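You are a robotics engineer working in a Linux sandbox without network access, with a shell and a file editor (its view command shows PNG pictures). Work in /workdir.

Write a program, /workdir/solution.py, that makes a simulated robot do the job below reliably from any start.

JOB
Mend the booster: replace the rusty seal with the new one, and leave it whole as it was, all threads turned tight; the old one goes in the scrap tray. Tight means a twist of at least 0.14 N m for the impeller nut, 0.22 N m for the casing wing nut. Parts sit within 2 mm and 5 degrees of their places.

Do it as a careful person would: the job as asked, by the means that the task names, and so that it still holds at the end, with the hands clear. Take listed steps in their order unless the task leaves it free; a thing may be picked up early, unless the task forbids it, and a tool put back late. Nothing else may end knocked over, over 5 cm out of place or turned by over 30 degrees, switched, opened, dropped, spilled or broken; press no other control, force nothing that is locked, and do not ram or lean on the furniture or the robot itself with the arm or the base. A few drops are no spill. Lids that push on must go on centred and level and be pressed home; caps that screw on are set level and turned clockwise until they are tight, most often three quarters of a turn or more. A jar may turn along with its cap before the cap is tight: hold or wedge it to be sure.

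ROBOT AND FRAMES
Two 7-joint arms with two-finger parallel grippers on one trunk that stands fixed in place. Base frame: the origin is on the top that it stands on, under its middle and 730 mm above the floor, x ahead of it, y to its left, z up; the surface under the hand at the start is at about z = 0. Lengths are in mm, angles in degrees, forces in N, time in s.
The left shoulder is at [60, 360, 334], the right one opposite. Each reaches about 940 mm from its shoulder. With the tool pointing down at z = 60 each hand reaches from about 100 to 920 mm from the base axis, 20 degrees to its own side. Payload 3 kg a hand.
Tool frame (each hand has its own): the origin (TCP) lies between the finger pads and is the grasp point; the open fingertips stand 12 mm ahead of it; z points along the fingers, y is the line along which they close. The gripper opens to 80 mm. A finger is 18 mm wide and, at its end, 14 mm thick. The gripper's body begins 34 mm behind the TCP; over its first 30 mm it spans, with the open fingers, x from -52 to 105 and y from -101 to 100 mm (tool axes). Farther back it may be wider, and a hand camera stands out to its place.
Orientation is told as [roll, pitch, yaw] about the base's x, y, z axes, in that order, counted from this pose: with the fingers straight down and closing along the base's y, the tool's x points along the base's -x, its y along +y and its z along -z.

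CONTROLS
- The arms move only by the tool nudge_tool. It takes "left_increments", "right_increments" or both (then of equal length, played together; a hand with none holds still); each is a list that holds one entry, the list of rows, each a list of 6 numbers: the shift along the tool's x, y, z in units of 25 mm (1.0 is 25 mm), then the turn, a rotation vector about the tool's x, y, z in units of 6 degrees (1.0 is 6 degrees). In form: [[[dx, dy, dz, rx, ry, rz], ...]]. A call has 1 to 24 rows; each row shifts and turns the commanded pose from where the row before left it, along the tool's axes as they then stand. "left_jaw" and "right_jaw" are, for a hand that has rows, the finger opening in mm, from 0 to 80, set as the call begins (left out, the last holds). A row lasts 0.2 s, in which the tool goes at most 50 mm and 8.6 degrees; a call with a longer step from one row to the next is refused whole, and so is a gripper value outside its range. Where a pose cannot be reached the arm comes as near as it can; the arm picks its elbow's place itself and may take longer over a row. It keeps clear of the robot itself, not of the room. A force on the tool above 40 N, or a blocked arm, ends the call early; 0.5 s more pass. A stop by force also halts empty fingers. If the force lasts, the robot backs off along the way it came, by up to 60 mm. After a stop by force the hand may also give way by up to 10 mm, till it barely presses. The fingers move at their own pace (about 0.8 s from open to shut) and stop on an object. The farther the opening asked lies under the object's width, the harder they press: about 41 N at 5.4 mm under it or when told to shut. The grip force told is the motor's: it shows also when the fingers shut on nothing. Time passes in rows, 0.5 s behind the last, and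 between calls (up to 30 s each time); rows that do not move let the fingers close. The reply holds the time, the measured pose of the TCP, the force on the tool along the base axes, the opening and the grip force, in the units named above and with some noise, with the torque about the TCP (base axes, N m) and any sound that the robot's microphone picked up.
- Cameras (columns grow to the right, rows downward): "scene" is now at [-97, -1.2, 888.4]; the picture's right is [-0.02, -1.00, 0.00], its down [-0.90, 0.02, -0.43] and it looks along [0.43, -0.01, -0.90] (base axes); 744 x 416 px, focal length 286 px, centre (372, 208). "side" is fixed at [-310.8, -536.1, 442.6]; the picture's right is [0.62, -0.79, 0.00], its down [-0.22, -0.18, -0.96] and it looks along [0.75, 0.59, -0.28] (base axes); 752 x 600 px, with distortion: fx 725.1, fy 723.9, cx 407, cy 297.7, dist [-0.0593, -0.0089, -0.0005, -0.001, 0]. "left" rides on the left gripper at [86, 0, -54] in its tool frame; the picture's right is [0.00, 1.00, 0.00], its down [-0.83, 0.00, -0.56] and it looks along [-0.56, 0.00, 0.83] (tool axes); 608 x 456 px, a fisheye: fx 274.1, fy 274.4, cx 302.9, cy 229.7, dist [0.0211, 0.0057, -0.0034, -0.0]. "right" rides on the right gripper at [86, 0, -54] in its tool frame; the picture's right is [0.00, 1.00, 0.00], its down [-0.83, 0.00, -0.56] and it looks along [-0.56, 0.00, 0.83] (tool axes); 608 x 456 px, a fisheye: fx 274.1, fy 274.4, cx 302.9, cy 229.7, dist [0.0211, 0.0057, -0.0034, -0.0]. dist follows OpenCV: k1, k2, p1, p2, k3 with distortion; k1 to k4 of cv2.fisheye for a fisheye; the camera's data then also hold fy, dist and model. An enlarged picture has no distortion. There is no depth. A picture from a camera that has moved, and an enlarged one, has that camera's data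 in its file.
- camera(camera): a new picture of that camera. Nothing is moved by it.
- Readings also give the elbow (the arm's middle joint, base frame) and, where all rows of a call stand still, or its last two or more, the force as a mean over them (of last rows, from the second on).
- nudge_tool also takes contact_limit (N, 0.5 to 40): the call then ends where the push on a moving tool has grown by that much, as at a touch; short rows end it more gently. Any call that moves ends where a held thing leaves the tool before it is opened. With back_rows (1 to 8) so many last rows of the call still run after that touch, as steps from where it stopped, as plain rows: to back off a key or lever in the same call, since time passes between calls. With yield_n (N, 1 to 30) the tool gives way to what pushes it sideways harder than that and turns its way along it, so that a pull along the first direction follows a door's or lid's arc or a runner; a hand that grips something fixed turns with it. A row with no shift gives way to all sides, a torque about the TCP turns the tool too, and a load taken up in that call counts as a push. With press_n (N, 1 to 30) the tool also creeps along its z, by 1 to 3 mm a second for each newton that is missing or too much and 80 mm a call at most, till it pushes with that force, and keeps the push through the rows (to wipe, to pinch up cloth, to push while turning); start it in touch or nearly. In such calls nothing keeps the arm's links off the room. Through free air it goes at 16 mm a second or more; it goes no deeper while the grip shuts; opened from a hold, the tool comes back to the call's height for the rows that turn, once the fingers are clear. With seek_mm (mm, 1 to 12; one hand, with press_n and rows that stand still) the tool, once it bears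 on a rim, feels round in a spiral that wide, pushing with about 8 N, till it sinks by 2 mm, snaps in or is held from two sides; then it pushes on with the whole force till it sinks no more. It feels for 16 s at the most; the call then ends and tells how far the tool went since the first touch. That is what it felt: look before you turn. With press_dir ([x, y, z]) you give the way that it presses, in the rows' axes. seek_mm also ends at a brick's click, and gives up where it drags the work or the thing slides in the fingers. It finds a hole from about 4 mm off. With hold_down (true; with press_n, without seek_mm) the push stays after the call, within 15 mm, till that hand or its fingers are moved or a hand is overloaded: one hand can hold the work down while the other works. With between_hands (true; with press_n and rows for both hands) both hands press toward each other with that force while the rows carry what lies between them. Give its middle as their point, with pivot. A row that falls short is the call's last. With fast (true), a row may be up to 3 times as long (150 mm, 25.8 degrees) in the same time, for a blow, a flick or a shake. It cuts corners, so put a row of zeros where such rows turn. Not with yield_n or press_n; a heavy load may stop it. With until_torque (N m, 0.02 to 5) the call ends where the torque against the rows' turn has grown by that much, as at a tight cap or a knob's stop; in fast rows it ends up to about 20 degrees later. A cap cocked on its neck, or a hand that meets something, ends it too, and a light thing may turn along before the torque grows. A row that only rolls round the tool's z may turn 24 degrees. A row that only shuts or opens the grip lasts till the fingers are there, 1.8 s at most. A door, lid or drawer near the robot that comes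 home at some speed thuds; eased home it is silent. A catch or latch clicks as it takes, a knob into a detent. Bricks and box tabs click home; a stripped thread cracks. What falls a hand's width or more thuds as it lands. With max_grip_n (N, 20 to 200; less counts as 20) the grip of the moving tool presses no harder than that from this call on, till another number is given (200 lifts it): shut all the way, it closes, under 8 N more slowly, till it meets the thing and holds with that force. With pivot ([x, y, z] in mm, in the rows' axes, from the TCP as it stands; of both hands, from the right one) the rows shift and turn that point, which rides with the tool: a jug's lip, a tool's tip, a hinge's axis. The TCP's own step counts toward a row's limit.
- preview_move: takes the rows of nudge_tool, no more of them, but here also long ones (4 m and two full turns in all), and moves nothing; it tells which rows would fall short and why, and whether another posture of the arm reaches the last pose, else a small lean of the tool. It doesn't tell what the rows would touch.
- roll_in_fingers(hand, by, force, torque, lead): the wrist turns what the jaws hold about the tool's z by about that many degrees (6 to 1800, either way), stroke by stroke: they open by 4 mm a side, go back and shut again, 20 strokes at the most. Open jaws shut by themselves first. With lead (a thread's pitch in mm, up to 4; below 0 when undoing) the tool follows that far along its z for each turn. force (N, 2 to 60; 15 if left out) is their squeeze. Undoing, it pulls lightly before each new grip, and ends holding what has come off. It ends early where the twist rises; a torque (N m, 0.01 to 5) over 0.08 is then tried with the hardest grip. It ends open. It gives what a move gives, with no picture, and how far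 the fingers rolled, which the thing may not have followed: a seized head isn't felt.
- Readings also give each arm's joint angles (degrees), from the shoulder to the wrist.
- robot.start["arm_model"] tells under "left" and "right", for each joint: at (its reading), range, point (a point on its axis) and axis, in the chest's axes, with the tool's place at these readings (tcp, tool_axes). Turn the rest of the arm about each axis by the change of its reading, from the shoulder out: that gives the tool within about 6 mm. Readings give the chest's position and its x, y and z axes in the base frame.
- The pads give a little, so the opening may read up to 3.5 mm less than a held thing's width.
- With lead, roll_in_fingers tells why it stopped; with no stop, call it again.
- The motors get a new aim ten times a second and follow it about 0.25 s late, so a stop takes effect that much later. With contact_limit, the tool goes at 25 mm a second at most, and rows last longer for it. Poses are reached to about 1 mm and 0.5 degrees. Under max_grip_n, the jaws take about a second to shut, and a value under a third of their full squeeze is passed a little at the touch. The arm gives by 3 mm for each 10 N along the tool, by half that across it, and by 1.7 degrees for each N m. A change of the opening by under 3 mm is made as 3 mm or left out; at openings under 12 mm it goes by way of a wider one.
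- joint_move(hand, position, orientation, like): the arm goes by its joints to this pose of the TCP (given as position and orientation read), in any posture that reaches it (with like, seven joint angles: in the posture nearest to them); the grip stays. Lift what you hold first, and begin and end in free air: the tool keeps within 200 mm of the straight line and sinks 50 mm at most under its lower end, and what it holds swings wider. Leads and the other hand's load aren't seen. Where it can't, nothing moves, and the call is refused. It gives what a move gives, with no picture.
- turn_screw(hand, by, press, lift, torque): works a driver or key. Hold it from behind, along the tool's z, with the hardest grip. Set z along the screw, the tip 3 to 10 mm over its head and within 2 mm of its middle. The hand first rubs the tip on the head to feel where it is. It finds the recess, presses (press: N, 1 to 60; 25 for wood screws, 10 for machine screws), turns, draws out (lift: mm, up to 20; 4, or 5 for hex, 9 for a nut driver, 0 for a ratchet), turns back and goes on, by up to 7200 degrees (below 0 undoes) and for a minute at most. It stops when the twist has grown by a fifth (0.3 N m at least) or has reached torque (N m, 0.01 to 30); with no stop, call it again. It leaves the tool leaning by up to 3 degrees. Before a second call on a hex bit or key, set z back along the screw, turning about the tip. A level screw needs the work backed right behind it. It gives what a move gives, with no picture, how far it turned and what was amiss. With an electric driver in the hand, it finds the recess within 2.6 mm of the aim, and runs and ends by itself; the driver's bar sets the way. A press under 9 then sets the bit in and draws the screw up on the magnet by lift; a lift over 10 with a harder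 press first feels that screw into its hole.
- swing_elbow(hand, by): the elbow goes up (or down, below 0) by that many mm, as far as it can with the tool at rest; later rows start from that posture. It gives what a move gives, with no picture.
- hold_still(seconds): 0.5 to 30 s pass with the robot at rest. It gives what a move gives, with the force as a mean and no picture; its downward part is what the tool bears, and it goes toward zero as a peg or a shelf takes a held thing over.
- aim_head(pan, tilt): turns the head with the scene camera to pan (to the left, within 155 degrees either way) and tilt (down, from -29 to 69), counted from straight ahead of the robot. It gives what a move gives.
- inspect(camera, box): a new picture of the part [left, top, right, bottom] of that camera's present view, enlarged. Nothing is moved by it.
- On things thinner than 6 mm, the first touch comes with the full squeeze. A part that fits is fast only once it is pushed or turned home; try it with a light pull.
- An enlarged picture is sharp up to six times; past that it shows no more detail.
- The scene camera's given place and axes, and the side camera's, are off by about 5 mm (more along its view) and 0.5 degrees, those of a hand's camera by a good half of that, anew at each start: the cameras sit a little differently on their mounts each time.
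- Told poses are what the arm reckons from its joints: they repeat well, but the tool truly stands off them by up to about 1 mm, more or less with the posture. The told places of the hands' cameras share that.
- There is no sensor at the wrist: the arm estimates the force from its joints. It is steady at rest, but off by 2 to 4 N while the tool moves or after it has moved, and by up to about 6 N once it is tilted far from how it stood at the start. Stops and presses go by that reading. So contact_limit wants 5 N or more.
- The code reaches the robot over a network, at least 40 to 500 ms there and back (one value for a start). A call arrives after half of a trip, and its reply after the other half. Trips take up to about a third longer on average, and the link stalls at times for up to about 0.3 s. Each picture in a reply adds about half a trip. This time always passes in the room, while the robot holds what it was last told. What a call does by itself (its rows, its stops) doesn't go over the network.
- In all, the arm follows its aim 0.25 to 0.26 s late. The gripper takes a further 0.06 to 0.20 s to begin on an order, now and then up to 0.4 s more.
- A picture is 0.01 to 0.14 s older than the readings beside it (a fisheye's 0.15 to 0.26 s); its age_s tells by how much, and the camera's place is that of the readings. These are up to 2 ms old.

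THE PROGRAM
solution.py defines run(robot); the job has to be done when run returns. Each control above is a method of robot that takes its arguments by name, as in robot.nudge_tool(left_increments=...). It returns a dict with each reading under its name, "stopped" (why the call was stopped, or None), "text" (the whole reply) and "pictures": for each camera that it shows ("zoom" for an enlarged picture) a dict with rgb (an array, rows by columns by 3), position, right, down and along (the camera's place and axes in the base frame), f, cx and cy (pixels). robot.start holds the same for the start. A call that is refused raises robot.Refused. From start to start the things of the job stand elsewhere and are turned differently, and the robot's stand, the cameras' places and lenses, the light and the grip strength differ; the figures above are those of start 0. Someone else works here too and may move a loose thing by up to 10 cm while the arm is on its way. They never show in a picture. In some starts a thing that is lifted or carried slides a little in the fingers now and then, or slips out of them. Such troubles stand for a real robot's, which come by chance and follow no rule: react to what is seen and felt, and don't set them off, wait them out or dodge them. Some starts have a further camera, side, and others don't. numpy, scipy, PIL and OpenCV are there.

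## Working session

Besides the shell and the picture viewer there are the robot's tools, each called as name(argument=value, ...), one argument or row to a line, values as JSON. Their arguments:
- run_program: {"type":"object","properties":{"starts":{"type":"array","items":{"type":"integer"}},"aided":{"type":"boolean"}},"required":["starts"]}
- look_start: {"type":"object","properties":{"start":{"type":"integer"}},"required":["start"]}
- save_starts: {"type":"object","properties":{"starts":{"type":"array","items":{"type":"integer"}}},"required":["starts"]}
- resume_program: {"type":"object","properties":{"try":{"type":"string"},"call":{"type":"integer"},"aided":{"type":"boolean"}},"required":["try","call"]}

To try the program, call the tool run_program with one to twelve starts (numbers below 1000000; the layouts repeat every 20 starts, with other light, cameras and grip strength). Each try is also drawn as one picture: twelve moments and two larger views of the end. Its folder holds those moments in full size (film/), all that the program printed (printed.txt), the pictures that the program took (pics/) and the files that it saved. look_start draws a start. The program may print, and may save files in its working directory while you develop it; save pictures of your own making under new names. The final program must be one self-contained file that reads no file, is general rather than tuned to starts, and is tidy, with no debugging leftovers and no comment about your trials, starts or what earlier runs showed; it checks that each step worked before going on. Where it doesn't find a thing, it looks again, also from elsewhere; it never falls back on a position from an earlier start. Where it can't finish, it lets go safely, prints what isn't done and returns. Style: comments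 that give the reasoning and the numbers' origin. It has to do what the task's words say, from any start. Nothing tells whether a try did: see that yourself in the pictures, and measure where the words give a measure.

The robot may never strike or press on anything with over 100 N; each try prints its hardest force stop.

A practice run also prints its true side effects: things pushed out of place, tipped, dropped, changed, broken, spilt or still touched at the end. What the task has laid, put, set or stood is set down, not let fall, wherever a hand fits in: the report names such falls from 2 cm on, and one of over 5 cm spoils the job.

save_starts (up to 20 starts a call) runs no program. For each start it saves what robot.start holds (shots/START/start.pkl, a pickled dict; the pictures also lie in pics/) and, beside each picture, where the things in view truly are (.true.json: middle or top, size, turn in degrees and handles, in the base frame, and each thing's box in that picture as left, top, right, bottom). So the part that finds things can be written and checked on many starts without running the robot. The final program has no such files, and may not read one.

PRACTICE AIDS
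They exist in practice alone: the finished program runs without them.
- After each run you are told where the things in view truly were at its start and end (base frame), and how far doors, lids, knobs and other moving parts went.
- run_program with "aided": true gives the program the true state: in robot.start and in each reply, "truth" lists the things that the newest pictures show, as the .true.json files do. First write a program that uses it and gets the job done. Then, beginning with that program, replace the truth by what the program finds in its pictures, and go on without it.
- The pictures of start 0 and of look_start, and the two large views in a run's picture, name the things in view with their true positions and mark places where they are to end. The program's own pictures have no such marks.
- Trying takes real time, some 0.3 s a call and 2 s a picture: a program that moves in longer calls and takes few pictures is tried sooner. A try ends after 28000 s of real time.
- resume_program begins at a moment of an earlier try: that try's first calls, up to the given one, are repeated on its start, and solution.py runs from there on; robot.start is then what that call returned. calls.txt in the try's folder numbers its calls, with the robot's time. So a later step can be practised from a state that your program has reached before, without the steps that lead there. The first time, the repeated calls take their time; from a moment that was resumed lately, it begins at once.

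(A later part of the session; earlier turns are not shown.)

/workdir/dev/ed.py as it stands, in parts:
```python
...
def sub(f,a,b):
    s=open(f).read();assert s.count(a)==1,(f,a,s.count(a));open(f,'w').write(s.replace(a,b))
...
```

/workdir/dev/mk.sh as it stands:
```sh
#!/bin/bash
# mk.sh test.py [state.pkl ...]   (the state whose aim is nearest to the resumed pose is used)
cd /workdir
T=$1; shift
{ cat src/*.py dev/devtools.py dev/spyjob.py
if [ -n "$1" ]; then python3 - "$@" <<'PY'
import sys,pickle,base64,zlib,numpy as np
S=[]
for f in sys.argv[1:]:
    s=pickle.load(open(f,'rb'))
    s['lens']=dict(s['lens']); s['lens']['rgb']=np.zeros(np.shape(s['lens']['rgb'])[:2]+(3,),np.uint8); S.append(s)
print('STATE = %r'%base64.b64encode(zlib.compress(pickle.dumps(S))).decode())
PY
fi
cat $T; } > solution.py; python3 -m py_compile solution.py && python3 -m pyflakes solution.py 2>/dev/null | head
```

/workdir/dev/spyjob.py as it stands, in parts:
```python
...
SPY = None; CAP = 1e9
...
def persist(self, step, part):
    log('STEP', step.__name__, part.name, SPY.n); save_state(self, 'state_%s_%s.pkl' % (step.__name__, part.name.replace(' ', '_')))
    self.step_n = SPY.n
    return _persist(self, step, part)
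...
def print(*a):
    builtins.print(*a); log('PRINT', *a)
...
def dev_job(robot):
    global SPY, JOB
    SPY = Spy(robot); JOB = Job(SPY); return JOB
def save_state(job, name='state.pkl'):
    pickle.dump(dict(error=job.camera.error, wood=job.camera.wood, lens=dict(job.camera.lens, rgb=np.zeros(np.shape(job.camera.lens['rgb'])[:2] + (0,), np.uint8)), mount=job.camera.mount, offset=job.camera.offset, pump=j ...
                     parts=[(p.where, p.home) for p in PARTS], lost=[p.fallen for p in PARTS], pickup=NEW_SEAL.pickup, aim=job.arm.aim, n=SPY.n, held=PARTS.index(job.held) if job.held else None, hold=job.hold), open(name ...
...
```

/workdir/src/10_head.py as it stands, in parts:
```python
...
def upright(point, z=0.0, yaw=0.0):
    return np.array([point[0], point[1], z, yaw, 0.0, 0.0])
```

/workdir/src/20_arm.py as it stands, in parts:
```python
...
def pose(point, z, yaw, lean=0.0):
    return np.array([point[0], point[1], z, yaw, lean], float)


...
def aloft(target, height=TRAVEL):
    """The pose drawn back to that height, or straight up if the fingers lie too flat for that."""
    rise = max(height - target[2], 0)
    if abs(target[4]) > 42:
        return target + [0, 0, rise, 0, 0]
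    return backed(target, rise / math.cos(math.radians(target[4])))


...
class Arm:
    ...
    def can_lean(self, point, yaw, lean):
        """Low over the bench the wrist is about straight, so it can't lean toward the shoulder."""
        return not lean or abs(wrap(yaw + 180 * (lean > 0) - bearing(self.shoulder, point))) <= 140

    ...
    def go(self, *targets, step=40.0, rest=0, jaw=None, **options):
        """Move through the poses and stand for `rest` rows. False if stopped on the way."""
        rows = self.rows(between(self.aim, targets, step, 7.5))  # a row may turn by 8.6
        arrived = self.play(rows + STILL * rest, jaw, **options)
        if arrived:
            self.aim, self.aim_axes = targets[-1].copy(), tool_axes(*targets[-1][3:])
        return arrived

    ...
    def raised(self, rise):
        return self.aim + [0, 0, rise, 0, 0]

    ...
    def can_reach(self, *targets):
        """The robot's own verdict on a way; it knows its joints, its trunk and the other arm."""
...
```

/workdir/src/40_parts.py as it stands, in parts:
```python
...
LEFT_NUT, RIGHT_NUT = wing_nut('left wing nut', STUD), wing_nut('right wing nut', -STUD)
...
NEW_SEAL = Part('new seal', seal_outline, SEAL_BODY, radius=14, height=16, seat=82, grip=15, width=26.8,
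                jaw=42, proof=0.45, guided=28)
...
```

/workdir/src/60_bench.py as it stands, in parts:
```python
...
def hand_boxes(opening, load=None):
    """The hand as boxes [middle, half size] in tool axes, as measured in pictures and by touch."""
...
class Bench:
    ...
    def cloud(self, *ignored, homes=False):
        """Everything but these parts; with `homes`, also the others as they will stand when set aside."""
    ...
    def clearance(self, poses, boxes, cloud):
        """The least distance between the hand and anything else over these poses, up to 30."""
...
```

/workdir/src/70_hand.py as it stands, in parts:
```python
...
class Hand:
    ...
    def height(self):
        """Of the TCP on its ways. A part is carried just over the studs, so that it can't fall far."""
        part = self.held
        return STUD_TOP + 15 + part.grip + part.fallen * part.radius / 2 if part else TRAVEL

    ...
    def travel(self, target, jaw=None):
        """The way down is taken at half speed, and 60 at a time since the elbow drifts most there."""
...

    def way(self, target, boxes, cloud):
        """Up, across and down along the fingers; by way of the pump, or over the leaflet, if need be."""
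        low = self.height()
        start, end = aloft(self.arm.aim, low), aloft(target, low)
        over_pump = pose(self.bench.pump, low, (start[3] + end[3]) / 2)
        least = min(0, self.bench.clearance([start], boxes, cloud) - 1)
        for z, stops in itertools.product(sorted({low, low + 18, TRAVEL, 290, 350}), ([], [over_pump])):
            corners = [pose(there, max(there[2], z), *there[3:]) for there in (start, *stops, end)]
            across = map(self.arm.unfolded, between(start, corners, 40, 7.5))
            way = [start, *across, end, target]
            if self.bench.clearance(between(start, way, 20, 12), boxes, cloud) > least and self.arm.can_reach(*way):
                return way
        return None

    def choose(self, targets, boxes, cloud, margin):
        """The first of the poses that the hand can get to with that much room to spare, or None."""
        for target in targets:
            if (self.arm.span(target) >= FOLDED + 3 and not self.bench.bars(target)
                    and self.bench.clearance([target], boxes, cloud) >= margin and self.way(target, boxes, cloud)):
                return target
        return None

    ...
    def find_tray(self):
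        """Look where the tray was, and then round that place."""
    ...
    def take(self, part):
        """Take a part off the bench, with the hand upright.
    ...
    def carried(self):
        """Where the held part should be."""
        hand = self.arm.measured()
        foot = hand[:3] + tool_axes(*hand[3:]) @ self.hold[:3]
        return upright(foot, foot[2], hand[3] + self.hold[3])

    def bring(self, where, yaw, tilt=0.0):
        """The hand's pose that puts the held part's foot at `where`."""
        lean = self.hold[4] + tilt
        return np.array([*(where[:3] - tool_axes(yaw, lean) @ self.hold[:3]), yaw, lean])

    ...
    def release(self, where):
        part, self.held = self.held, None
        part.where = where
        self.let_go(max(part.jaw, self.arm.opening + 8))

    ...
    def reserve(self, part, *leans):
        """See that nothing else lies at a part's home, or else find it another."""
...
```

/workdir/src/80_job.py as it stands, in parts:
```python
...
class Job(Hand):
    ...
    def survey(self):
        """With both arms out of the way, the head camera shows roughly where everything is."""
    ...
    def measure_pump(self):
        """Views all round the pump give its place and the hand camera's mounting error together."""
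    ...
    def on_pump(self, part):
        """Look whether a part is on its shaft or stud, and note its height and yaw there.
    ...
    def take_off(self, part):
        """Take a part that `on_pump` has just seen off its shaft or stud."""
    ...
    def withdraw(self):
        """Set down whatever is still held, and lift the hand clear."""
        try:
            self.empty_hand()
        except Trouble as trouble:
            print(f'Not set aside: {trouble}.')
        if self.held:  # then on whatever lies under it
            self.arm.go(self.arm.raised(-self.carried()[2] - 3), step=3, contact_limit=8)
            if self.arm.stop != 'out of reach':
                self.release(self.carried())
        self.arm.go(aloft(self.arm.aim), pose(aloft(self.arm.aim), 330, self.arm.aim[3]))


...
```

```bash
cd /workdir && cat dev/ed.py dev/rescuesim.py dev/spyjob.py dev/devtools.py
```

```text
J='/workdir/src/80_job.py';H='/workdir/src/70_hand.py';P='/workdir/src/40_parts.py';A='/workdir/src/20_arm.py';V='/workdir/src/30_vision.py';B='/workdir/src/60_bench.py';C='/workdir/src/50_coarse.py'
def sub(f,a,b):
    s=open(f).read();assert s.count(a)==1,(f,a,s.count(a));open(f,'w').write(s.replace(a,b))
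def cut(f,a,b,new):
    s=open(f).read();i=s.index(a);j=s.index(b,i) if b else len(s);open(f,'w').write(s[:i]+new+s[j:])
import sys,pickle; sys.path.insert(0,'/workdir/dev')
import plansim
from plansim import *
def load(f):
    s=pickle.load(open(f,'rb'));b=Bench(np.array([60,-360.]))
    b.pump,b.tray,b.leaflet,b.walls=s['pump'],s['tray'],s['leaflet'],s['walls']
    for p,(w,h),l in zip(PARTS,s['parts'],s['lost']): p.where,p.home,p.fallen=w,h,l
    NEW_SEAL.pickup=s['pickup'];plansim.JOB=job=FJob(b);job.arm.aim=s['aim'].copy();return job
if __name__=='__main__':
    for f in sys.argv[1:]:
        job=load(f);part=[p for p in PARTS if p.fallen and (p.home is None)][0];t=time.time()
        try: r=job.choose_rescue(part); r=(r[0],round(r[1]),round(r[2]),r[3],'flaw %.0f'%job.pinch(part,*r[0][3:])[2])
        except Trouble as e: r=[e]
        print(f[14:17],f[-8:-4],part.name[:10],'tilt %.0f'%np.hypot(*part.where[4:]),*r,'%.0fs'%(time.time()-t))


# dev: log every fit against the truth, and fall back on the truth
TN = {'left wing nut': 'casing wing nut', 'right wing nut': 'casing wing nut', 'casing': 'blue booster casing', 'impeller nut': 'impeller nut',
      'impeller': 'closed pump impeller', 'spacer': 'white seal spacer', 'rusty seal': 'rusty seal', 'new seal': 'new seal'}
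SPY = None; CAP = 1e9
def true_where(part, near, seen=True):
    ts = (SPY.seen if seen else SPY.truth).get(TN[part.name], [])
    if not ts: return None
    t = min(ts, key=lambda t: gap(t['centre'], near))
    yaw = t["yaw"] + (0 if "wing" in part.name else 90)
    c = np.array(t['centre'], float)
    if part.name == 'casing': c += spin(yaw) @ [11.3, 0, 0]
    return np.array([c[0], c[1], t['foot_top_z'][0], yaw, t.get('tilt', 0), 0])
def note_fit(kind, part, where, share, guess):
    t = true_where(part, guess)
    SPY.pics[-1].update(kind=kind, part=part.name, where=list(map(float, where)), guess=list(map(float, guess)), share=share, true=None if t is None else t.tolist(), error=list(map(float, JOB.camera.error)), wood=None if JOB.camera.wood is None else list(map(float, JOB.camera.wood)))
    json.dump(SPY.pics, open('pics.json', 'w'))
    log('FIT', kind, part.name, where, 'share %.2f' % share, 'guess', np.round(where - guess, 1), 'true', t)
    return t
_fit = fit
def fit(view, part, guess, shifts, step, turn):
    where, share = _fit(view, part, guess, shifts, step, turn)
    note_fit('pump' if shifts[:, 2].any() else 'fit%d' % round(np.abs(shifts).max()), part, where, share, guess)
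    return where, share
_persist = Job.persist
def persist(self, step, part):
    log('STEP', step.__name__, part.name, SPY.n); save_state(self, 'state_%s_%s.pkl' % (step.__name__, part.name.replace(' ', '_')))
    self.step_n = SPY.n
    return _persist(self, step, part)
Job.persist = persist
def print(*a):
    builtins.print(*a); log('PRINT', *a)
_slide = Hand.has_slid
def has_slid(self):
    r = _slide(self)
    note_fit('held', self.held, self.carried(), float(r), self.carried()); log('SLIDE', r)
    return r
Hand.has_slid = has_slid
_is_bare = Hand.is_bare
def is_bare(self, spot, radius):
    r = _is_bare(self, spot, radius); SPY.pics[-1].update(kind='bare', where=list(map(float, spot)), radius=radius); json.dump(SPY.pics, open('pics.json', 'w')); log('BARE', spot, r); return r
Hand.is_bare = is_bare
_share = Job.share_bench
def share_bench(self, seal):
    _share(self, seal); log('HOMES', *[(p.name, p.home) for p in PARTS], seal.pickup)
Job.share_bench = share_bench
_ff = fit_fallen
def fit_fallen(views, part, guess, reach):
    if SPY.n > getattr(JOB, 'step_n', 0) + CAP: raise Trouble('DEV CAP')
    where, share = _ff(views, part, guess, reach)
    note_fit('fallen', part, where, share, upright(guess, guess[2]))
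    log('FALLEN middle', where[:3] + attitude(where)[:, 2] * part.height / 2, 'tilt', float(np.hypot(*where[4:])))
    return where, share
_ch = Hand.choose_rescue
def choose_rescue(self, part):
    save_state(self, 'state_hold_%d.pkl' % SPY.n)
    r = _ch(self, part); log('HOLD', part.name, *r); builtins.print('salvage', part.name, 'tilt %.0f lean %.0f' % (np.hypot(*part.where[4:]), r[0][4]), r[3], SPY.n); return r
Hand.choose_rescue = choose_rescue
def dev_job(robot):
    global SPY, JOB
    SPY = Spy(robot); JOB = Job(SPY); return JOB
def save_state(job, name='state.pkl'):
    pickle.dump(dict(error=job.camera.error, wood=job.camera.wood, lens=dict(job.camera.lens, rgb=np.zeros(np.shape(job.camera.lens['rgb'])[:2] + (0,), np.uint8)), mount=job.camera.mount, offset=job.camera.offset, pump=job.bench.pump, tray=job.bench.tray, leaflet=job.bench.leaflet, walls=job.bench.walls,
                     parts=[(p.where, p.home) for p in PARTS], lost=[p.fallen for p in PARTS], pickup=NEW_SEAL.pickup, aim=job.arm.aim, n=SPY.n, held=PARTS.index(job.held) if job.held else None, hold=job.hold), open(name, 'wb'))
def load_job(robot):
    global SPY, JOB
    import base64, zlib
    s = min(pickle.loads(zlib.decompress(base64.b64decode(STATE))), key=lambda s: np.linalg.norm(s['aim'][:3] - robot.start['right_position']))
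    SPY = Spy(robot)
    SPY.start = dict(robot.start, arm_model={'right': {'point': [[60, -360, 0]]}, 'left': {'point': [[60, 360, 0]]}}, pictures={'right': s['lens']})
    JOB = job = Job(SPY)
    c = job.camera; c.error, c.wood, c.mount, c.offset = s['error'], s['wood'], s['mount'], s['offset']
    b = job.bench; b.pump, b.tray, b.leaflet = s['pump'], s['tray'], s['leaflet']; b.walls = s.get('walls', s['pump'][:2] + [438, 600])
    for p, (w, h) in zip(PARTS, s['parts']): p.where, p.home = w, h
    NEW_SEAL.pickup = s.get('pickup')
    for p, l in zip(PARTS, s.get('lost', [])): p.fallen = l
    if s.get('held') is not None: job.held, job.hold = PARTS[s['held']], s['hold']
    for k, v in s.get('more', {}).items(): setattr(job, k, v)
    job.arm.aim = s['aim'].copy(); job.arm.rebase()
    return job


# ---- development only
import builtins, json, pickle
_log = open('log.txt', 'w')
def log(*a):
    builtins.print(*[np.round(x, 2) if isinstance(x, (np.ndarray, float)) else x for x in a], file=_log, flush=True)
np.set_printoptions(suppress=True, linewidth=200)
def extra(rep):
    return ' | '.join(l for l in rep['text'].split('\n') if not l.startswith(('time_s','left_','right_','chest ','head pan','left joints','right joints','stops so far','stopped in','hardest press')))
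class Spy:
    def __init__(s, robot):
        s.r = robot; s.start = robot.start; s.Refused = robot.Refused; s.n = 0; s.truth = {}; s.note(robot.start); s.pics = []
    def note(s, rep):
        seen = {}
        for t in rep.get('truth', []) or []: seen.setdefault(t['name'], []).append(t)
        s.truth.update(seen); s.seen = seen
    def __getattr__(s, name):
        def call(**kw):
            s.n += 1
            rep = getattr(s.r, name)(**kw)
            if rep.get('pictures'):
                s.note(rep)
                log('  #%d %s %s' % (s.n, name, kw.get('camera')))
                s.pics.append({'n': s.n, 'tag': getattr(Spy, 'tag', ''), 'truth': rep.get('truth'), 'cam': kw.get('camera'), 'box': kw.get('box'),
                               'read': {k: v for k, v in rep.items() if k.startswith(('left_', 'right_'))},
                               'pic': [{k: (np.asarray(v).tolist() if k != 'model' else v) for k, v in p.items() if k != 'rgb'} for p in rep['pictures'].values()][0]})
                json.dump(s.pics, open('pics.json', 'w'))
            elif name == 'preview_move':
                log('  #%d preview' % s.n, rep['text'][:300].replace('\n', ' | '))
            else:
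                h = 'left' if 'left_increments' in kw or kw.get('hand') == 'left' else 'right'
                o = {k: v for k, v in kw.items() if 'incr' not in k}
                log('  #%d t%.0f' % (s.n, rep['time_s']), name[:5], h[0], len(kw.get(h + '_increments', [[]])[0]), ' '.join('%s=%s' % (k.replace(h + '_', ''), v) for k, v in o.items()), rep[h + '_position'], rep[h + '_orientation'], 'F', rep[h + '_ft_force'], 'Mz', rep[h + '_moment'][2], 'op', rep[h + '_opening'], 'g', rep[h + '_gripper_force'], 'q', [round(q) for q in rep[h + '_joint angles']], 'el', [round(q) for q in rep[h + '_elbow']], (rep["stopped"] or "")[14:].replace("the force on the tool changed by as much as was asked","TOUCH").replace("the commanded pose","cmd").replace(" (right hand)","")[:150], extra(rep)[:250])
            return rep
        return call
```

```bash
cd /workdir && python3 - <<'E'
import sys; sys.path.insert(0,'dev')
from ed import *
sub(H,"def way(self, target, boxes, cloud):","def way(self, target, boxes, cloud, margin=0):")
sub(H,"least = min(0, self.bench.clearance([start], boxes, cloud) - 1)","least = min(0, margin, self.bench.clearance([start], boxes, cloud) - 1)")
sub(H,"and self.bench.clearance([target], boxes, cloud) >= margin and self.way(target, boxes, cloud)):","and self.bench.clearance([target], boxes, cloud) >= margin\n                    and self.way(target, boxes, cloud, margin)):")
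E
time python3 dev/rescuesim.py runs/040_start371/state_hold* runs/039*/state_hold_531.pkl runs/041_start379/state_hold* runs/041_start360/state_hold*; ls runs/037_start348/*.pkl runs/037_start342/*.pkl runs/041_start36[08]/state_drop* runs/041_start373/state_drop* runs/040_start379/state_drop*
```

```text
371 _302 impeller n tilt 0 [318.12 -71.08  12.4  140.     0.  ] 19 65 (0,) flaw 1 1s
346 _531 right wing tilt 0 [ 315.02 -138.87   16.53  150.     35.  ] 16 62 (24,) flaw 45 1s
379 _417 spacer tilt 0 the hand has no room to take the spacer 1s
360 _392 rusty seal tilt 11 [304.78  40.87 124.51  57.09   0.  ] 28 40 (0,) flaw 1 0s
runs/037_start342/state_fell_casing.pkl
runs/037_start342/state_fell_impeller.pkl
runs/037_start342/state_fell_impeller_nut.pkl
runs/037_start342/state_fell_left_wing_nut.pkl
runs/037_start342/state_fell_new_seal.pkl
runs/037_start342/state_fell_right_wing_nut.pkl
runs/037_start342/state_fell_rusty_seal.pkl
runs/037_start342/state_fell_spacer.pkl
runs/037_start342/state_share_bench_new_seal.pkl
runs/037_start348/state_fell_impeller.pkl
runs/037_start348/state_fell_impeller_nut.pkl
runs/037_start348/state_fell_left_wing_nut.pkl
runs/037_start348/state_fell_new_seal.pkl
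runs/037_start348/state_fell_right_wing_nut.pkl
runs/037_start348/state_fell_rusty_seal.pkl
runs/037_start348/state_fell_spacer.pkl
runs/037_start348/state_share_bench_new_seal.pkl
runs/040_start379/state_drop_1014.pkl
runs/040_start379/state_drop_142.pkl
runs/040_start379/state_drop_310.pkl
runs/040_start379/state_drop_354.pkl
runs/040_start379/state_drop_505.pkl
runs/040_start379/state_drop_718.pkl
runs/041_start360/state_drop_167.pkl
runs/041_start360/state_drop_276.pkl
runs/041_start360/state_drop_377.pkl
runs/041_start360/state_drop_86.pkl
runs/041_start368/state_drop_307.pkl
runs/041_start373/state_drop_284.pkl
runs/041_start373/state_drop_329.pkl
runs/041_start373/state_drop_372.pkl
runs/041_start373/state_drop_84.pkl
real	0m2.704s
user	0m2.789s
sys	0m0.048s
```

```bash
cd /workdir && python3 - <<'E'
import sys; sys.path.insert(0,'dev')
from ed import *
sub(J,"""        except Trouble as trouble:
            print(f'Not set aside: {trouble}.')
        if self.held:  # then on whatever lies under it
            self.arm.go(self.arm.raised(-self.carried()[2] - 3), step=3, contact_limit=8)
            if self.arm.stop != 'out of reach':
                self.release(self.carried())
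""","""        except (Trouble, self.robot.Refused) as trouble:
            print(f'Not set aside: {trouble}.')
        if self.held:  # then on whatever lies under it
            self.arm.go(self.arm.raised(-self.carried()[2] - 3), step=3, contact_limit=8)
            self.release(self.carried())
""")
sub(J,"""    except Trouble as trouble:
        print(f'Stopped: {trouble}. Not done: ' + ', '.join(f'{verb} the {part.name}' for verb, _, part in steps))
    job.withdraw()
""","""    except (Trouble, job.robot.Refused) as trouble:
        undone = ', '.join(f'{verb} the {part.name}' for verb, _, part in steps)
        print(f'Stopped: {trouble}. Not done: {undone}.')
    finally:
        job.withdraw()
""")
E
cat dev/t37.py; cat > dev/t40.py <<'E'
CAP = 300
def run(robot):
    job = dev_job(robot); arm = job.arm
    rng = np.random.default_rng(int(abs(robot.start['right_position'][0] * 10)))
    job.survey(); job.measure_pump(); job.find_tray(); job.persist(job.share_bench, NEW_SEAL)
    def drop(part):
        if part is NEW_SEAL: job.take(part)
        else:
            job.reserve(part); job.on_pump(part); job.take_off(part)
        job.travel(aloft(job.bring(upright(part.home), part.home[3]), job.height()))
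        there = arm.aim + [0, 0, -rng.uniform(20, 90), 0, rng.choice([-1, 1]) * rng.uniform(15, 30)]
        if not arm.can_lean(there, there[3], there[4]): there[4] *= -1
        if job.bench.clearance([there], hand_boxes(50, part), job.bench.cloud()) < 5 or not arm.can_reach(there): there[4] = 0
        arm.go(there, step=20); arm.go(there + [0, 0, 0.1, 0, 0], jaw=arm.opening + 6, rest=3); arm.go(pose(there, there[2] + 25, there[3]))
        job.held, part.where, part.fallen = None, upright(there), True
        print('DROP', part.name, int(there[2]), SPY.n); save_state(job, 'state_drop_%d.pkl' % SPY.n)
    for part in (NEW_SEAL, LEFT_NUT, RIGHT_NUT):
        try:
            job.persist(drop, part)
            job.persist(job.stand, part); print('STOOD', part.name, SPY.n)
        except Trouble as e: print('TROUBLE', part.name, e); job.withdraw()
    job.withdraw()
E
dev/mk.sh dev/t40.py
```

```text
def run(robot):
    job = dev_job(robot); arm = job.arm
    rng = np.random.default_rng(int(abs(robot.start['right_position'][0] * 10)))
    job.survey(); job.measure_pump(); job.find_tray(); job.persist(job.share_bench, NEW_SEAL)
    def truth(part, avoid):
        job.robot.camera(camera='scene'); job.robot.camera(camera='right')
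        ts = [t for t in SPY.truth.get(TN[part.name], []) if all(gap(t['centre'], a) > 3 for a in avoid)]
        return ts[0] if ts else None
    def note(kind, part, t, middle):
        SPY.pics[-1].update(kind=kind, part=part.name, true=t, middle=list(map(float, middle)), error=list(map(float, job.camera.error)), wood=list(map(float, job.camera.wood)),
                            pump=list(map(float, job.bench.pump)), tray=list(map(float, job.bench.tray)), leaflet=list(map(float, job.bench.leaflet)), walls=list(map(float, job.bench.walls)),
                            others={p.name: list(map(float, p.where)) for p in PARTS if p.where is not None and p is not part})
        json.dump(SPY.pics, open('pics.json', 'w'))
    avoid = [job.bench.seat(RIGHT_NUT)]
    for part in STACK + [OLD_SEAL, NEW_SEAL]:
        try:
            if part is NEW_SEAL: job.take(part)
            else:
                if not job.on_pump(part): raise Trouble('not on pump')
                job.take_off(part)
            job.rise()
            over = rng.random() < {RIGHT_NUT: 0.7, HEX_NUT: 0.6, SPACER: 0.5, NEW_SEAL: 0.4, IMPELLER: 0.2}.get(part, 0)
            if part is CASING and rng.random() < 0.5: job.park(); continue
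            if over:
                spot = job.bench.pump[:3] + spin(rng.uniform(0, 360)) @ [rng.uniform(12, 26) + (8 if part.side else 0), 0, 0]
                there = pose(spot, job.height() + (12 if part.side else -8), 90, rng.uniform(-15, 15))
                job.travel(pose(there, job.height() + 15, 90)); job.move(there, step=10)
            else:
                home = part.home if part in STACK else next(job.homes(part))
                there = pose(home, part.grip + rng.uniform(40, 120), home[3], rng.uniform(-30, 25) * (0.4 if part is CASING else 1))
                job.travel(pose(there, there[2], there[3])); job.move(there, step=10)
            log('DROPAT', SPY.n)
            job.held = None
            arm.go(arm.aim + [0, 0, 0.1, 0, 0], jaw=part.width + 14, rest=8)
            arm.go(pose(arm.aim, 260, arm.aim[3]))
            t = truth(part, avoid if part.side else [])
            rel = np.array(t['centre']) - job.bench.pump[:3]
            print('DROP', part.name, rel.round(), 'tilt', t['tilt'], SPY.n)
            part.where = upright(t['centre'], max(t['centre'][2] - part.height / 2, 0), t['yaw']); part.fallen = True
            save_state(job, 'state_fell_%s.pkl' % part.name.replace(' ', '_'))
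            if part is LEFT_NUT: avoid = [t['centre']]
            if job.bench.holds(part.where):
                middle = upright(part.where[:2] + rng.uniform(-55, 55, 2))
                if t['centre'][2] > 50: middle = job.bench.pump + [0, 0, 110, 0, 0, 0]
                for k in (0, 1):
                    job.hover(middle, k); job.camera.look(middle[:3], 130 if middle[2] == 0 else 100); note('wide%d' % k, part, t, middle)
                c = np.array(t['centre']) + rng.normal(0, 2, 3)
                for k in (0, 1):
                    job.hover(c, k); job.camera.look(c, min(part.radius, 50) + 20); note('close%d' % k, part, t, c)
        except Trouble as e:
            print('TROUBLE', part.name, e)
            if job.held: job.release(job.carried())
            if part in (CASING, HEX_NUT) or part.side: break
    job.withdraw()
```

run_program(
  starts=[381,386,388,397,398,399,383,389],
  aided=true,
)

```text
start 381: the program ran to its end; ended at 593 s after 320 calls; force stops 0; side effects: none; picture: runs/042_start381/film.png
truly, at the start (base frame, mm): new seal middle [380.0, -133.0, 8.0], turned 30.0 degrees; blue booster casing middle [293.0, -10.0, 116.0], turned -90.0 degrees; impeller nut middle [305.0, -10.0, 125.0], turned -90.0 degrees; casing wing nut middle [305.0, 48.0, 137.0], turned -90.0 degrees; casing wing nut middle [305.0, -68.0, 137.0], turned -90.0 degrees; scrap tray top [285.0, -210.0, 4.0], turned -90.0 degrees; booster pump leaflet middle [581.0, 29.0, 133.0], turned -96.0 degrees
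truly, at the end (base frame, mm): new seal middle [423.0, -187.0, 8.0], turned 15.0 degrees; blue booster casing middle [293.0, -10.0, 116.0], turned -90.0 degrees; casing wing nut middle [421.0, -439.0, 10.0], turned 74.0 degrees; casing wing nut middle [529.0, -369.0, 10.0], turned -149.0 degrees; scrap tray top [285.0, -210.0, 4.0], turned -90.0 degrees; cream cooling fan middle [425.0, -635.0, 10.0], turned -90.0 degrees; scrap tray middle [285.0, -210.0, 13.0], turned -90.0 degrees; yellow pole coil middle [314.0, -614.0, 20.0], turned 0.0 degrees
DROP new seal 122 73
STOOD new seal 100
DROP left wing nut 92 155
STOOD left wing nut 190
DROP right wing nut 98 240
salvage right wing nut tilt 97 lean 24 (-63,) 268
Trying again: the hand finds no free way.
STOOD right wing nut 319

start 386: the program ran to its end; ended at 487 s after 269 calls; force stops 0; side effects: none; picture: runs/042_start386/film.png
truly, at the start (base frame, mm): new seal middle [276.0, 75.0, 8.0], turned 51.0 degrees; blue booster casing middle [293.0, -60.0, 116.0], turned -90.0 degrees; impeller nut middle [305.0, -60.0, 125.0], turned -90.0 degrees; casing wing nut middle [305.0, -2.0, 137.0], turned -90.0 degrees; casing wing nut middle [305.0, -118.0, 137.0], turned -90.0 degrees; scrap tray top [188.0, -80.0, 4.0], turned 82.0 degrees; booster pump leaflet middle [596.0, 4.0, 133.0], turned -90.0 degrees
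truly, at the end (base frame, mm): new seal middle [501.0, -376.0, 8.0], turned 102.0 degrees; blue booster casing middle [293.0, -60.0, 116.0], turned -90.0 degrees; impeller nut middle [305.0, -60.0, 125.0], turned -90.0 degrees; casing wing nut middle [449.0, 15.0, 10.0], turned 149.0 degrees; casing wing nut middle [391.0, -419.0, 10.0], turned -148.0 degrees; scrap tray top [188.0, -80.0, 4.0], turned 82.0 degrees; yellow pole coil middle [314.0, -664.0, 20.0], turned 0.0 degrees; cream cooling fan middle [425.0, -685.0, 10.0], turned -90.0 degrees; red pole coil middle [246.0, -664.0, 20.0], turned -5.0 degrees; yellow pole coil middle [314.0, -726.0, 20.0], turned 5.0 degrees
DROP new seal 125 107
STOOD new seal 134
DROP left wing nut 88 186
STOOD left wing nut 200
DROP right wing nut 90 255
STOOD right wing nut 268

start 388: the program ran to its end; ended at 800 s after 496 calls; force stops 0; side effects: none; picture: runs/042_start388/film.png
truly, at the start (base frame, mm): new seal middle [146.0, -10.0, 8.0], turned 149.0 degrees; blue booster casing middle [293.0, 40.0, 116.0], turned -90.0 degrees; impeller nut middle [305.0, 40.0, 125.0], turned -90.0 degrees; casing wing nut middle [305.0, 98.0, 137.0], turned -90.0 degrees; casing wing nut middle [305.0, -18.0, 137.0], turned -90.0 degrees; scrap tray top [327.0, -103.0, 4.0], turned 70.0 degrees; booster pump leaflet middle [584.0, 97.0, 133.0], turned -83.0 degrees
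truly, at the end (base frame, mm): new seal middle [465.0, -320.0, 8.0], turned 64.0 degrees; blue booster casing middle [294.0, 40.0, 116.0], turned -90.0 degrees; impeller nut middle [305.0, 40.0, 125.0], turned -90.0 degrees; casing wing nut middle [408.0, -361.0, 10.0], turned 21.0 degrees; casing wing nut middle [543.0, -341.0, 6.0], turned 32.0 degrees; scrap tray top [327.0, -103.0, 4.0], turned 70.0 degrees; cream cooling fan middle [425.0, -585.0, 10.0], turned -90.0 degrees; yellow pole coil middle [314.0, -564.0, 20.0], turned 0.0 degrees; scrap tray middle [327.0, -103.0, 13.0], turned 70.0 degrees
DROP new seal 130 63
salvage new seal tilt 21 lean 0 (12,) 94
STOOD new seal 133
DROP left wing nut 93 187
salvage left wing nut tilt 120 lean 24 (-63,) 220
STOOD left wing nut 262
DROP right wing nut 117 314
salvage right wing nut tilt 120 lean 0 (35, -45) 343
salvage right wing nut tilt 119 lean -45 (35,) 395
Trying again: the hand finds no free way.
salvage right wing nut tilt 120 lean -45 (35,) 418
Trying again: the hand finds no free way.
salvage right wing nut tilt 118 lean -45 (35,) 441
Trying again: the hand finds no free way.
salvage right wing nut tilt 120 lean -45 (35,) 464
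Trying again: the hand finds no free way.
salvage right wing nut tilt 117 lean -45 (35,) 487
Trying again: the hand finds no free way.
TROUBLE right wing nut the hand finds no free way

start 397: the program ran to its end; ended at 1005 s after 508 calls; force stops 0; side effects: none; picture: runs/042_start397/film.png
truly, at the start (base frame, mm): new seal middle [423.0, -110.0, 8.0], turned -15.0 degrees; closed pump impeller middle [305.0, -10.0, 113.0], turned -90.0 degrees; blue booster casing middle [293.0, -10.0, 116.0], turned -90.0 degrees; impeller nut middle [305.0, -10.0, 125.0], turned -90.0 degrees; casing wing nut middle [305.0, 48.0, 137.0], turned -90.0 degrees; casing wing nut middle [305.0, -68.0, 137.0], turned -90.0 degrees; scrap tray top [316.0, -159.0, 4.0], turned -130.0 degrees; booster pump leaflet middle [595.0, 47.0, 133.0], turned -82.0 degrees; scrap tray middle [316.0, -159.0, 13.0], turned -130.0 degrees
truly, at the end (base frame, mm): new seal middle [585.0, -241.0, 8.0], turned -25.0 degrees; closed pump impeller middle [305.0, -10.0, 113.0], turned -90.0 degrees; blue booster casing middle [293.0, -10.0, 116.0], turned -90.0 degrees; impeller nut middle [305.0, -10.0, 125.0], turned -90.0 degrees; casing wing nut middle [454.0, -410.0, 10.0], turned -167.0 degrees; casing wing nut middle [524.0, -366.0, 10.0], turned -150.0 degrees; scrap tray top [316.0, -159.0, 4.0], turned -130.0 degrees; scrap tray middle [316.0, -159.0, 13.0], turned -130.0 degrees; cream cooling fan middle [425.0, -635.0, 10.0], turned -90.0 degrees
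DROP new seal 85 95
STOOD new seal 107
DROP left wing nut 108 161
salvage left wing nut tilt 178 lean 24 (-63, 24) 212
salvage left wing nut tilt 118 lean 24 (-63,) 286
STOOD left wing nut 327
DROP right wing nut 95 378
salvage right wing nut tilt 178 lean 24 (-63, 24) 412
salvage right wing nut tilt 117 lean 24 (-63,) 467
STOOD right wing nut 507

start 398: the program ran to its end; ended at 701 s after 379 calls; force stops 0; side effects: none; picture: runs/042_start398/film.png
truly, at the start (base frame, mm): new seal middle [103.0, 55.0, 8.0], turned 4.0 degrees; blue booster casing middle [243.0, -10.0, 116.0], turned -90.0 degrees; impeller nut middle [255.0, -10.0, 125.0], turned -90.0 degrees; casing wing nut middle [255.0, 48.0, 137.0], turned -90.0 degrees; casing wing nut middle [255.0, -68.0, 137.0], turned -90.0 degrees; scrap tray top [235.0, -210.0, 4.0], turned -90.0 degrees; booster pump leaflet middle [538.0, -27.0, 133.0], turned -82.0 degrees
truly, at the end (base frame, mm): new seal middle [105.0, 63.0, 8.0], turned 5.0 degrees; blue booster casing middle [243.0, -10.0, 116.0], turned -90.0 degrees; casing wing nut middle [480.0, -432.0, 10.0], turned 103.0 degrees; casing wing nut middle [397.0, -405.0, 10.0], turned 41.0 degrees; scrap tray top [235.0, -210.0, 4.0], turned -90.0 degrees; yellow pole coil middle [264.0, -614.0, 20.0], turned 0.0 degrees; cream cooling fan middle [375.0, -635.0, 10.0], turned -90.0 degrees; scrap tray middle [235.0, -210.0, 13.0], turned -90.0 degrees; red pole coil middle [196.0, -614.0, 20.0], turned -5.0 degrees; yellow pole coil middle [264.0, -676.0, 20.0], turned 5.0 degrees
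DROP new seal 93 61
STOOD new seal 75
DROP left wing nut 114 129
salvage left wing nut tilt 176 lean 35 (-63, 24) 164
STOOD left wing nut 210
DROP right wing nut 136 264
salvage right wing nut tilt 120 lean 12 (35, -45) 296
salvage right wing nut tilt 117 lean 24 (-63,) 337
STOOD right wing nut 378

start 399: the program ran to its end; ended at 746 s after 442 calls; force stops 0; side effects: none; picture: runs/042_start399/film.png
truly, at the start (base frame, mm): new seal middle [406.0, 152.0, 8.0], turned -45.0 degrees; blue booster casing middle [293.0, 40.0, 116.0], turned -90.0 degrees; casing wing nut middle [305.0, 98.0, 137.0], turned -90.0 degrees; casing wing nut middle [305.0, -18.0, 137.0], turned -90.0 degrees; scrap tray top [339.0, -108.0, 4.0], turned 69.0 degrees; booster pump leaflet middle [563.0, 102.0, 133.0], turned -96.0 degrees
truly, at the end (base frame, mm): new seal middle [446.0, -379.0, 8.0], turned 64.0 degrees; blue booster casing middle [294.0, 40.0, 116.0], turned -90.0 degrees; casing wing nut middle [515.0, -332.0, 10.0], turned 17.0 degrees; casing wing nut middle [387.0, -381.0, 10.0], turned -154.0 degrees; scrap tray top [339.0, -108.0, 4.0], turned 69.0 degrees; yellow pole coil middle [314.0, -564.0, 20.0], turned 0.0 degrees; cream cooling fan middle [425.0, -585.0, 10.0], turned -90.0 degrees; red pole coil middle [246.0, -564.0, 20.0], turned -5.0 degrees; yellow pole coil middle [314.0, -626.0, 20.0], turned 5.0 degrees; scrap tray middle [339.0, -108.0, 13.0], turned 69.0 degrees; red pole coil middle [246.0, -626.0, 20.0], turned 0.0 degrees; yellow pole coil middle [314.0, -688.0, 20.0], turned -5.0 degrees
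DROP new seal 102 103
salvage new seal tilt 91 lean 24 (-55,) 137
STOOD new seal 186
DROP left wing nut 133 240
salvage left wing nut tilt 178 lean 35 (-63, 24) 269
salvage left wing nut tilt 120 lean 24 (-63,) 335
STOOD left wing nut 376
DROP right wing nut 94 427
STOOD right wing nut 441

start 383: the program ran to its end; ended at 690 s after 397 calls; force stops 0; side effects: none; picture: runs/042_start383/film.png
truly, at the start (base frame, mm): new seal middle [279.0, 171.0, 8.0], turned 50.0 degrees; blue booster casing middle [243.0, -10.0, 116.0], turned -90.0 degrees; impeller nut middle [255.0, -10.0, 125.0], turned -90.0 degrees; casing wing nut middle [255.0, 48.0, 137.0], turned -90.0 degrees; casing wing nut middle [255.0, -68.0, 137.0], turned -90.0 degrees; scrap tray top [235.0, -210.0, 4.0], turned -90.0 degrees; booster pump leaflet middle [495.0, 82.0, 133.0], turned -110.0 degrees
truly, at the end (base frame, mm): new seal middle [478.0, -359.0, 8.0], turned -80.0 degrees; blue booster casing middle [244.0, -10.0, 116.0], turned -90.0 degrees; casing wing nut middle [394.0, -420.0, 10.0], turned -169.0 degrees; casing wing nut middle [506.0, -406.0, 10.0], turned 0.0 degrees; scrap tray top [235.0, -210.0, 4.0], turned -90.0 degrees; cream cooling fan middle [375.0, -635.0, 10.0], turned -90.0 degrees; yellow pole coil middle [264.0, -614.0, 20.0], turned 0.0 degrees
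DROP new seal 85 103
STOOD new seal 133
DROP left wing nut 99 187
salvage left wing nut tilt 90 lean 24 (-55,) 223
STOOD left wing nut 271
DROP right wing nut 97 326
salvage right wing nut tilt 91 lean 24 (-55,) 354
STOOD right wing nut 396

start 389: the program ran to its end; ended at 740 s after 385 calls; force stops 0; side effects: none; picture: runs/042_start389/film.png
truly, at the start (base frame, mm): new seal middle [253.0, 170.0, 8.0], turned -162.0 degrees; closed pump impeller middle [255.0, 40.0, 113.0], turned -90.0 degrees; blue booster casing middle [243.0, 40.0, 116.0], turned -90.0 degrees; impeller nut middle [255.0, 40.0, 125.0], turned -90.0 degrees; casing wing nut middle [255.0, 98.0, 137.0], turned -90.0 degrees; casing wing nut middle [255.0, -18.0, 137.0], turned -90.0 degrees; scrap tray top [253.0, -102.0, 4.0], turned 93.0 degrees; booster pump leaflet middle [546.0, -22.0, 133.0], turned -89.0 degrees; scrap tray middle [253.0, -102.0, 13.0], turned 93.0 degrees
truly, at the end (base frame, mm): new seal middle [556.0, -300.0, 8.0], turned 38.0 degrees; closed pump impeller middle [255.0, 40.0, 113.0], turned -90.0 degrees; blue booster casing middle [243.0, 40.0, 116.0], turned -90.0 degrees; impeller nut middle [255.0, 40.0, 125.0], turned -90.0 degrees; casing wing nut middle [408.0, -370.0, 10.0], turned -93.0 degrees; casing wing nut middle [380.0, -440.0, 10.0], turned -173.0 degrees; scrap tray top [253.0, -102.0, 4.0], turned 93.0 degrees; yellow pole coil middle [264.0, -564.0, 20.0], turned 0.0 degrees; cream cooling fan middle [375.0, -585.0, 10.0], turned -90.0 degrees; red pole coil middle [196.0, -564.0, 20.0], turned -5.0 degrees; yellow pole coil middle [264.0, -626.0, 20.0], turned 5.0 degrees; red pole coil middle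 [196.0, -626.0, 20.0], turned 0.0 degrees; yellow pole coil middle [264.0, -688.0, 20.0], turned -5.0 degrees; upper motor shield middle [385.0, -725.0, 13.0], turned -10.0 degrees; red pole coil middle [196.0, -688.0, 20.0], turned 5.0 degrees
DROP new seal 103 97
STOOD new seal 109
DROP left wing nut 78 163
STOOD left wing nut 193
DROP right wing nut 121 246
salvage right wing nut tilt 120 lean -15 (-30, 24) 294
salvage right wing nut tilt 118 lean 24 (-63,) 343
STOOD right wing nut 384
```

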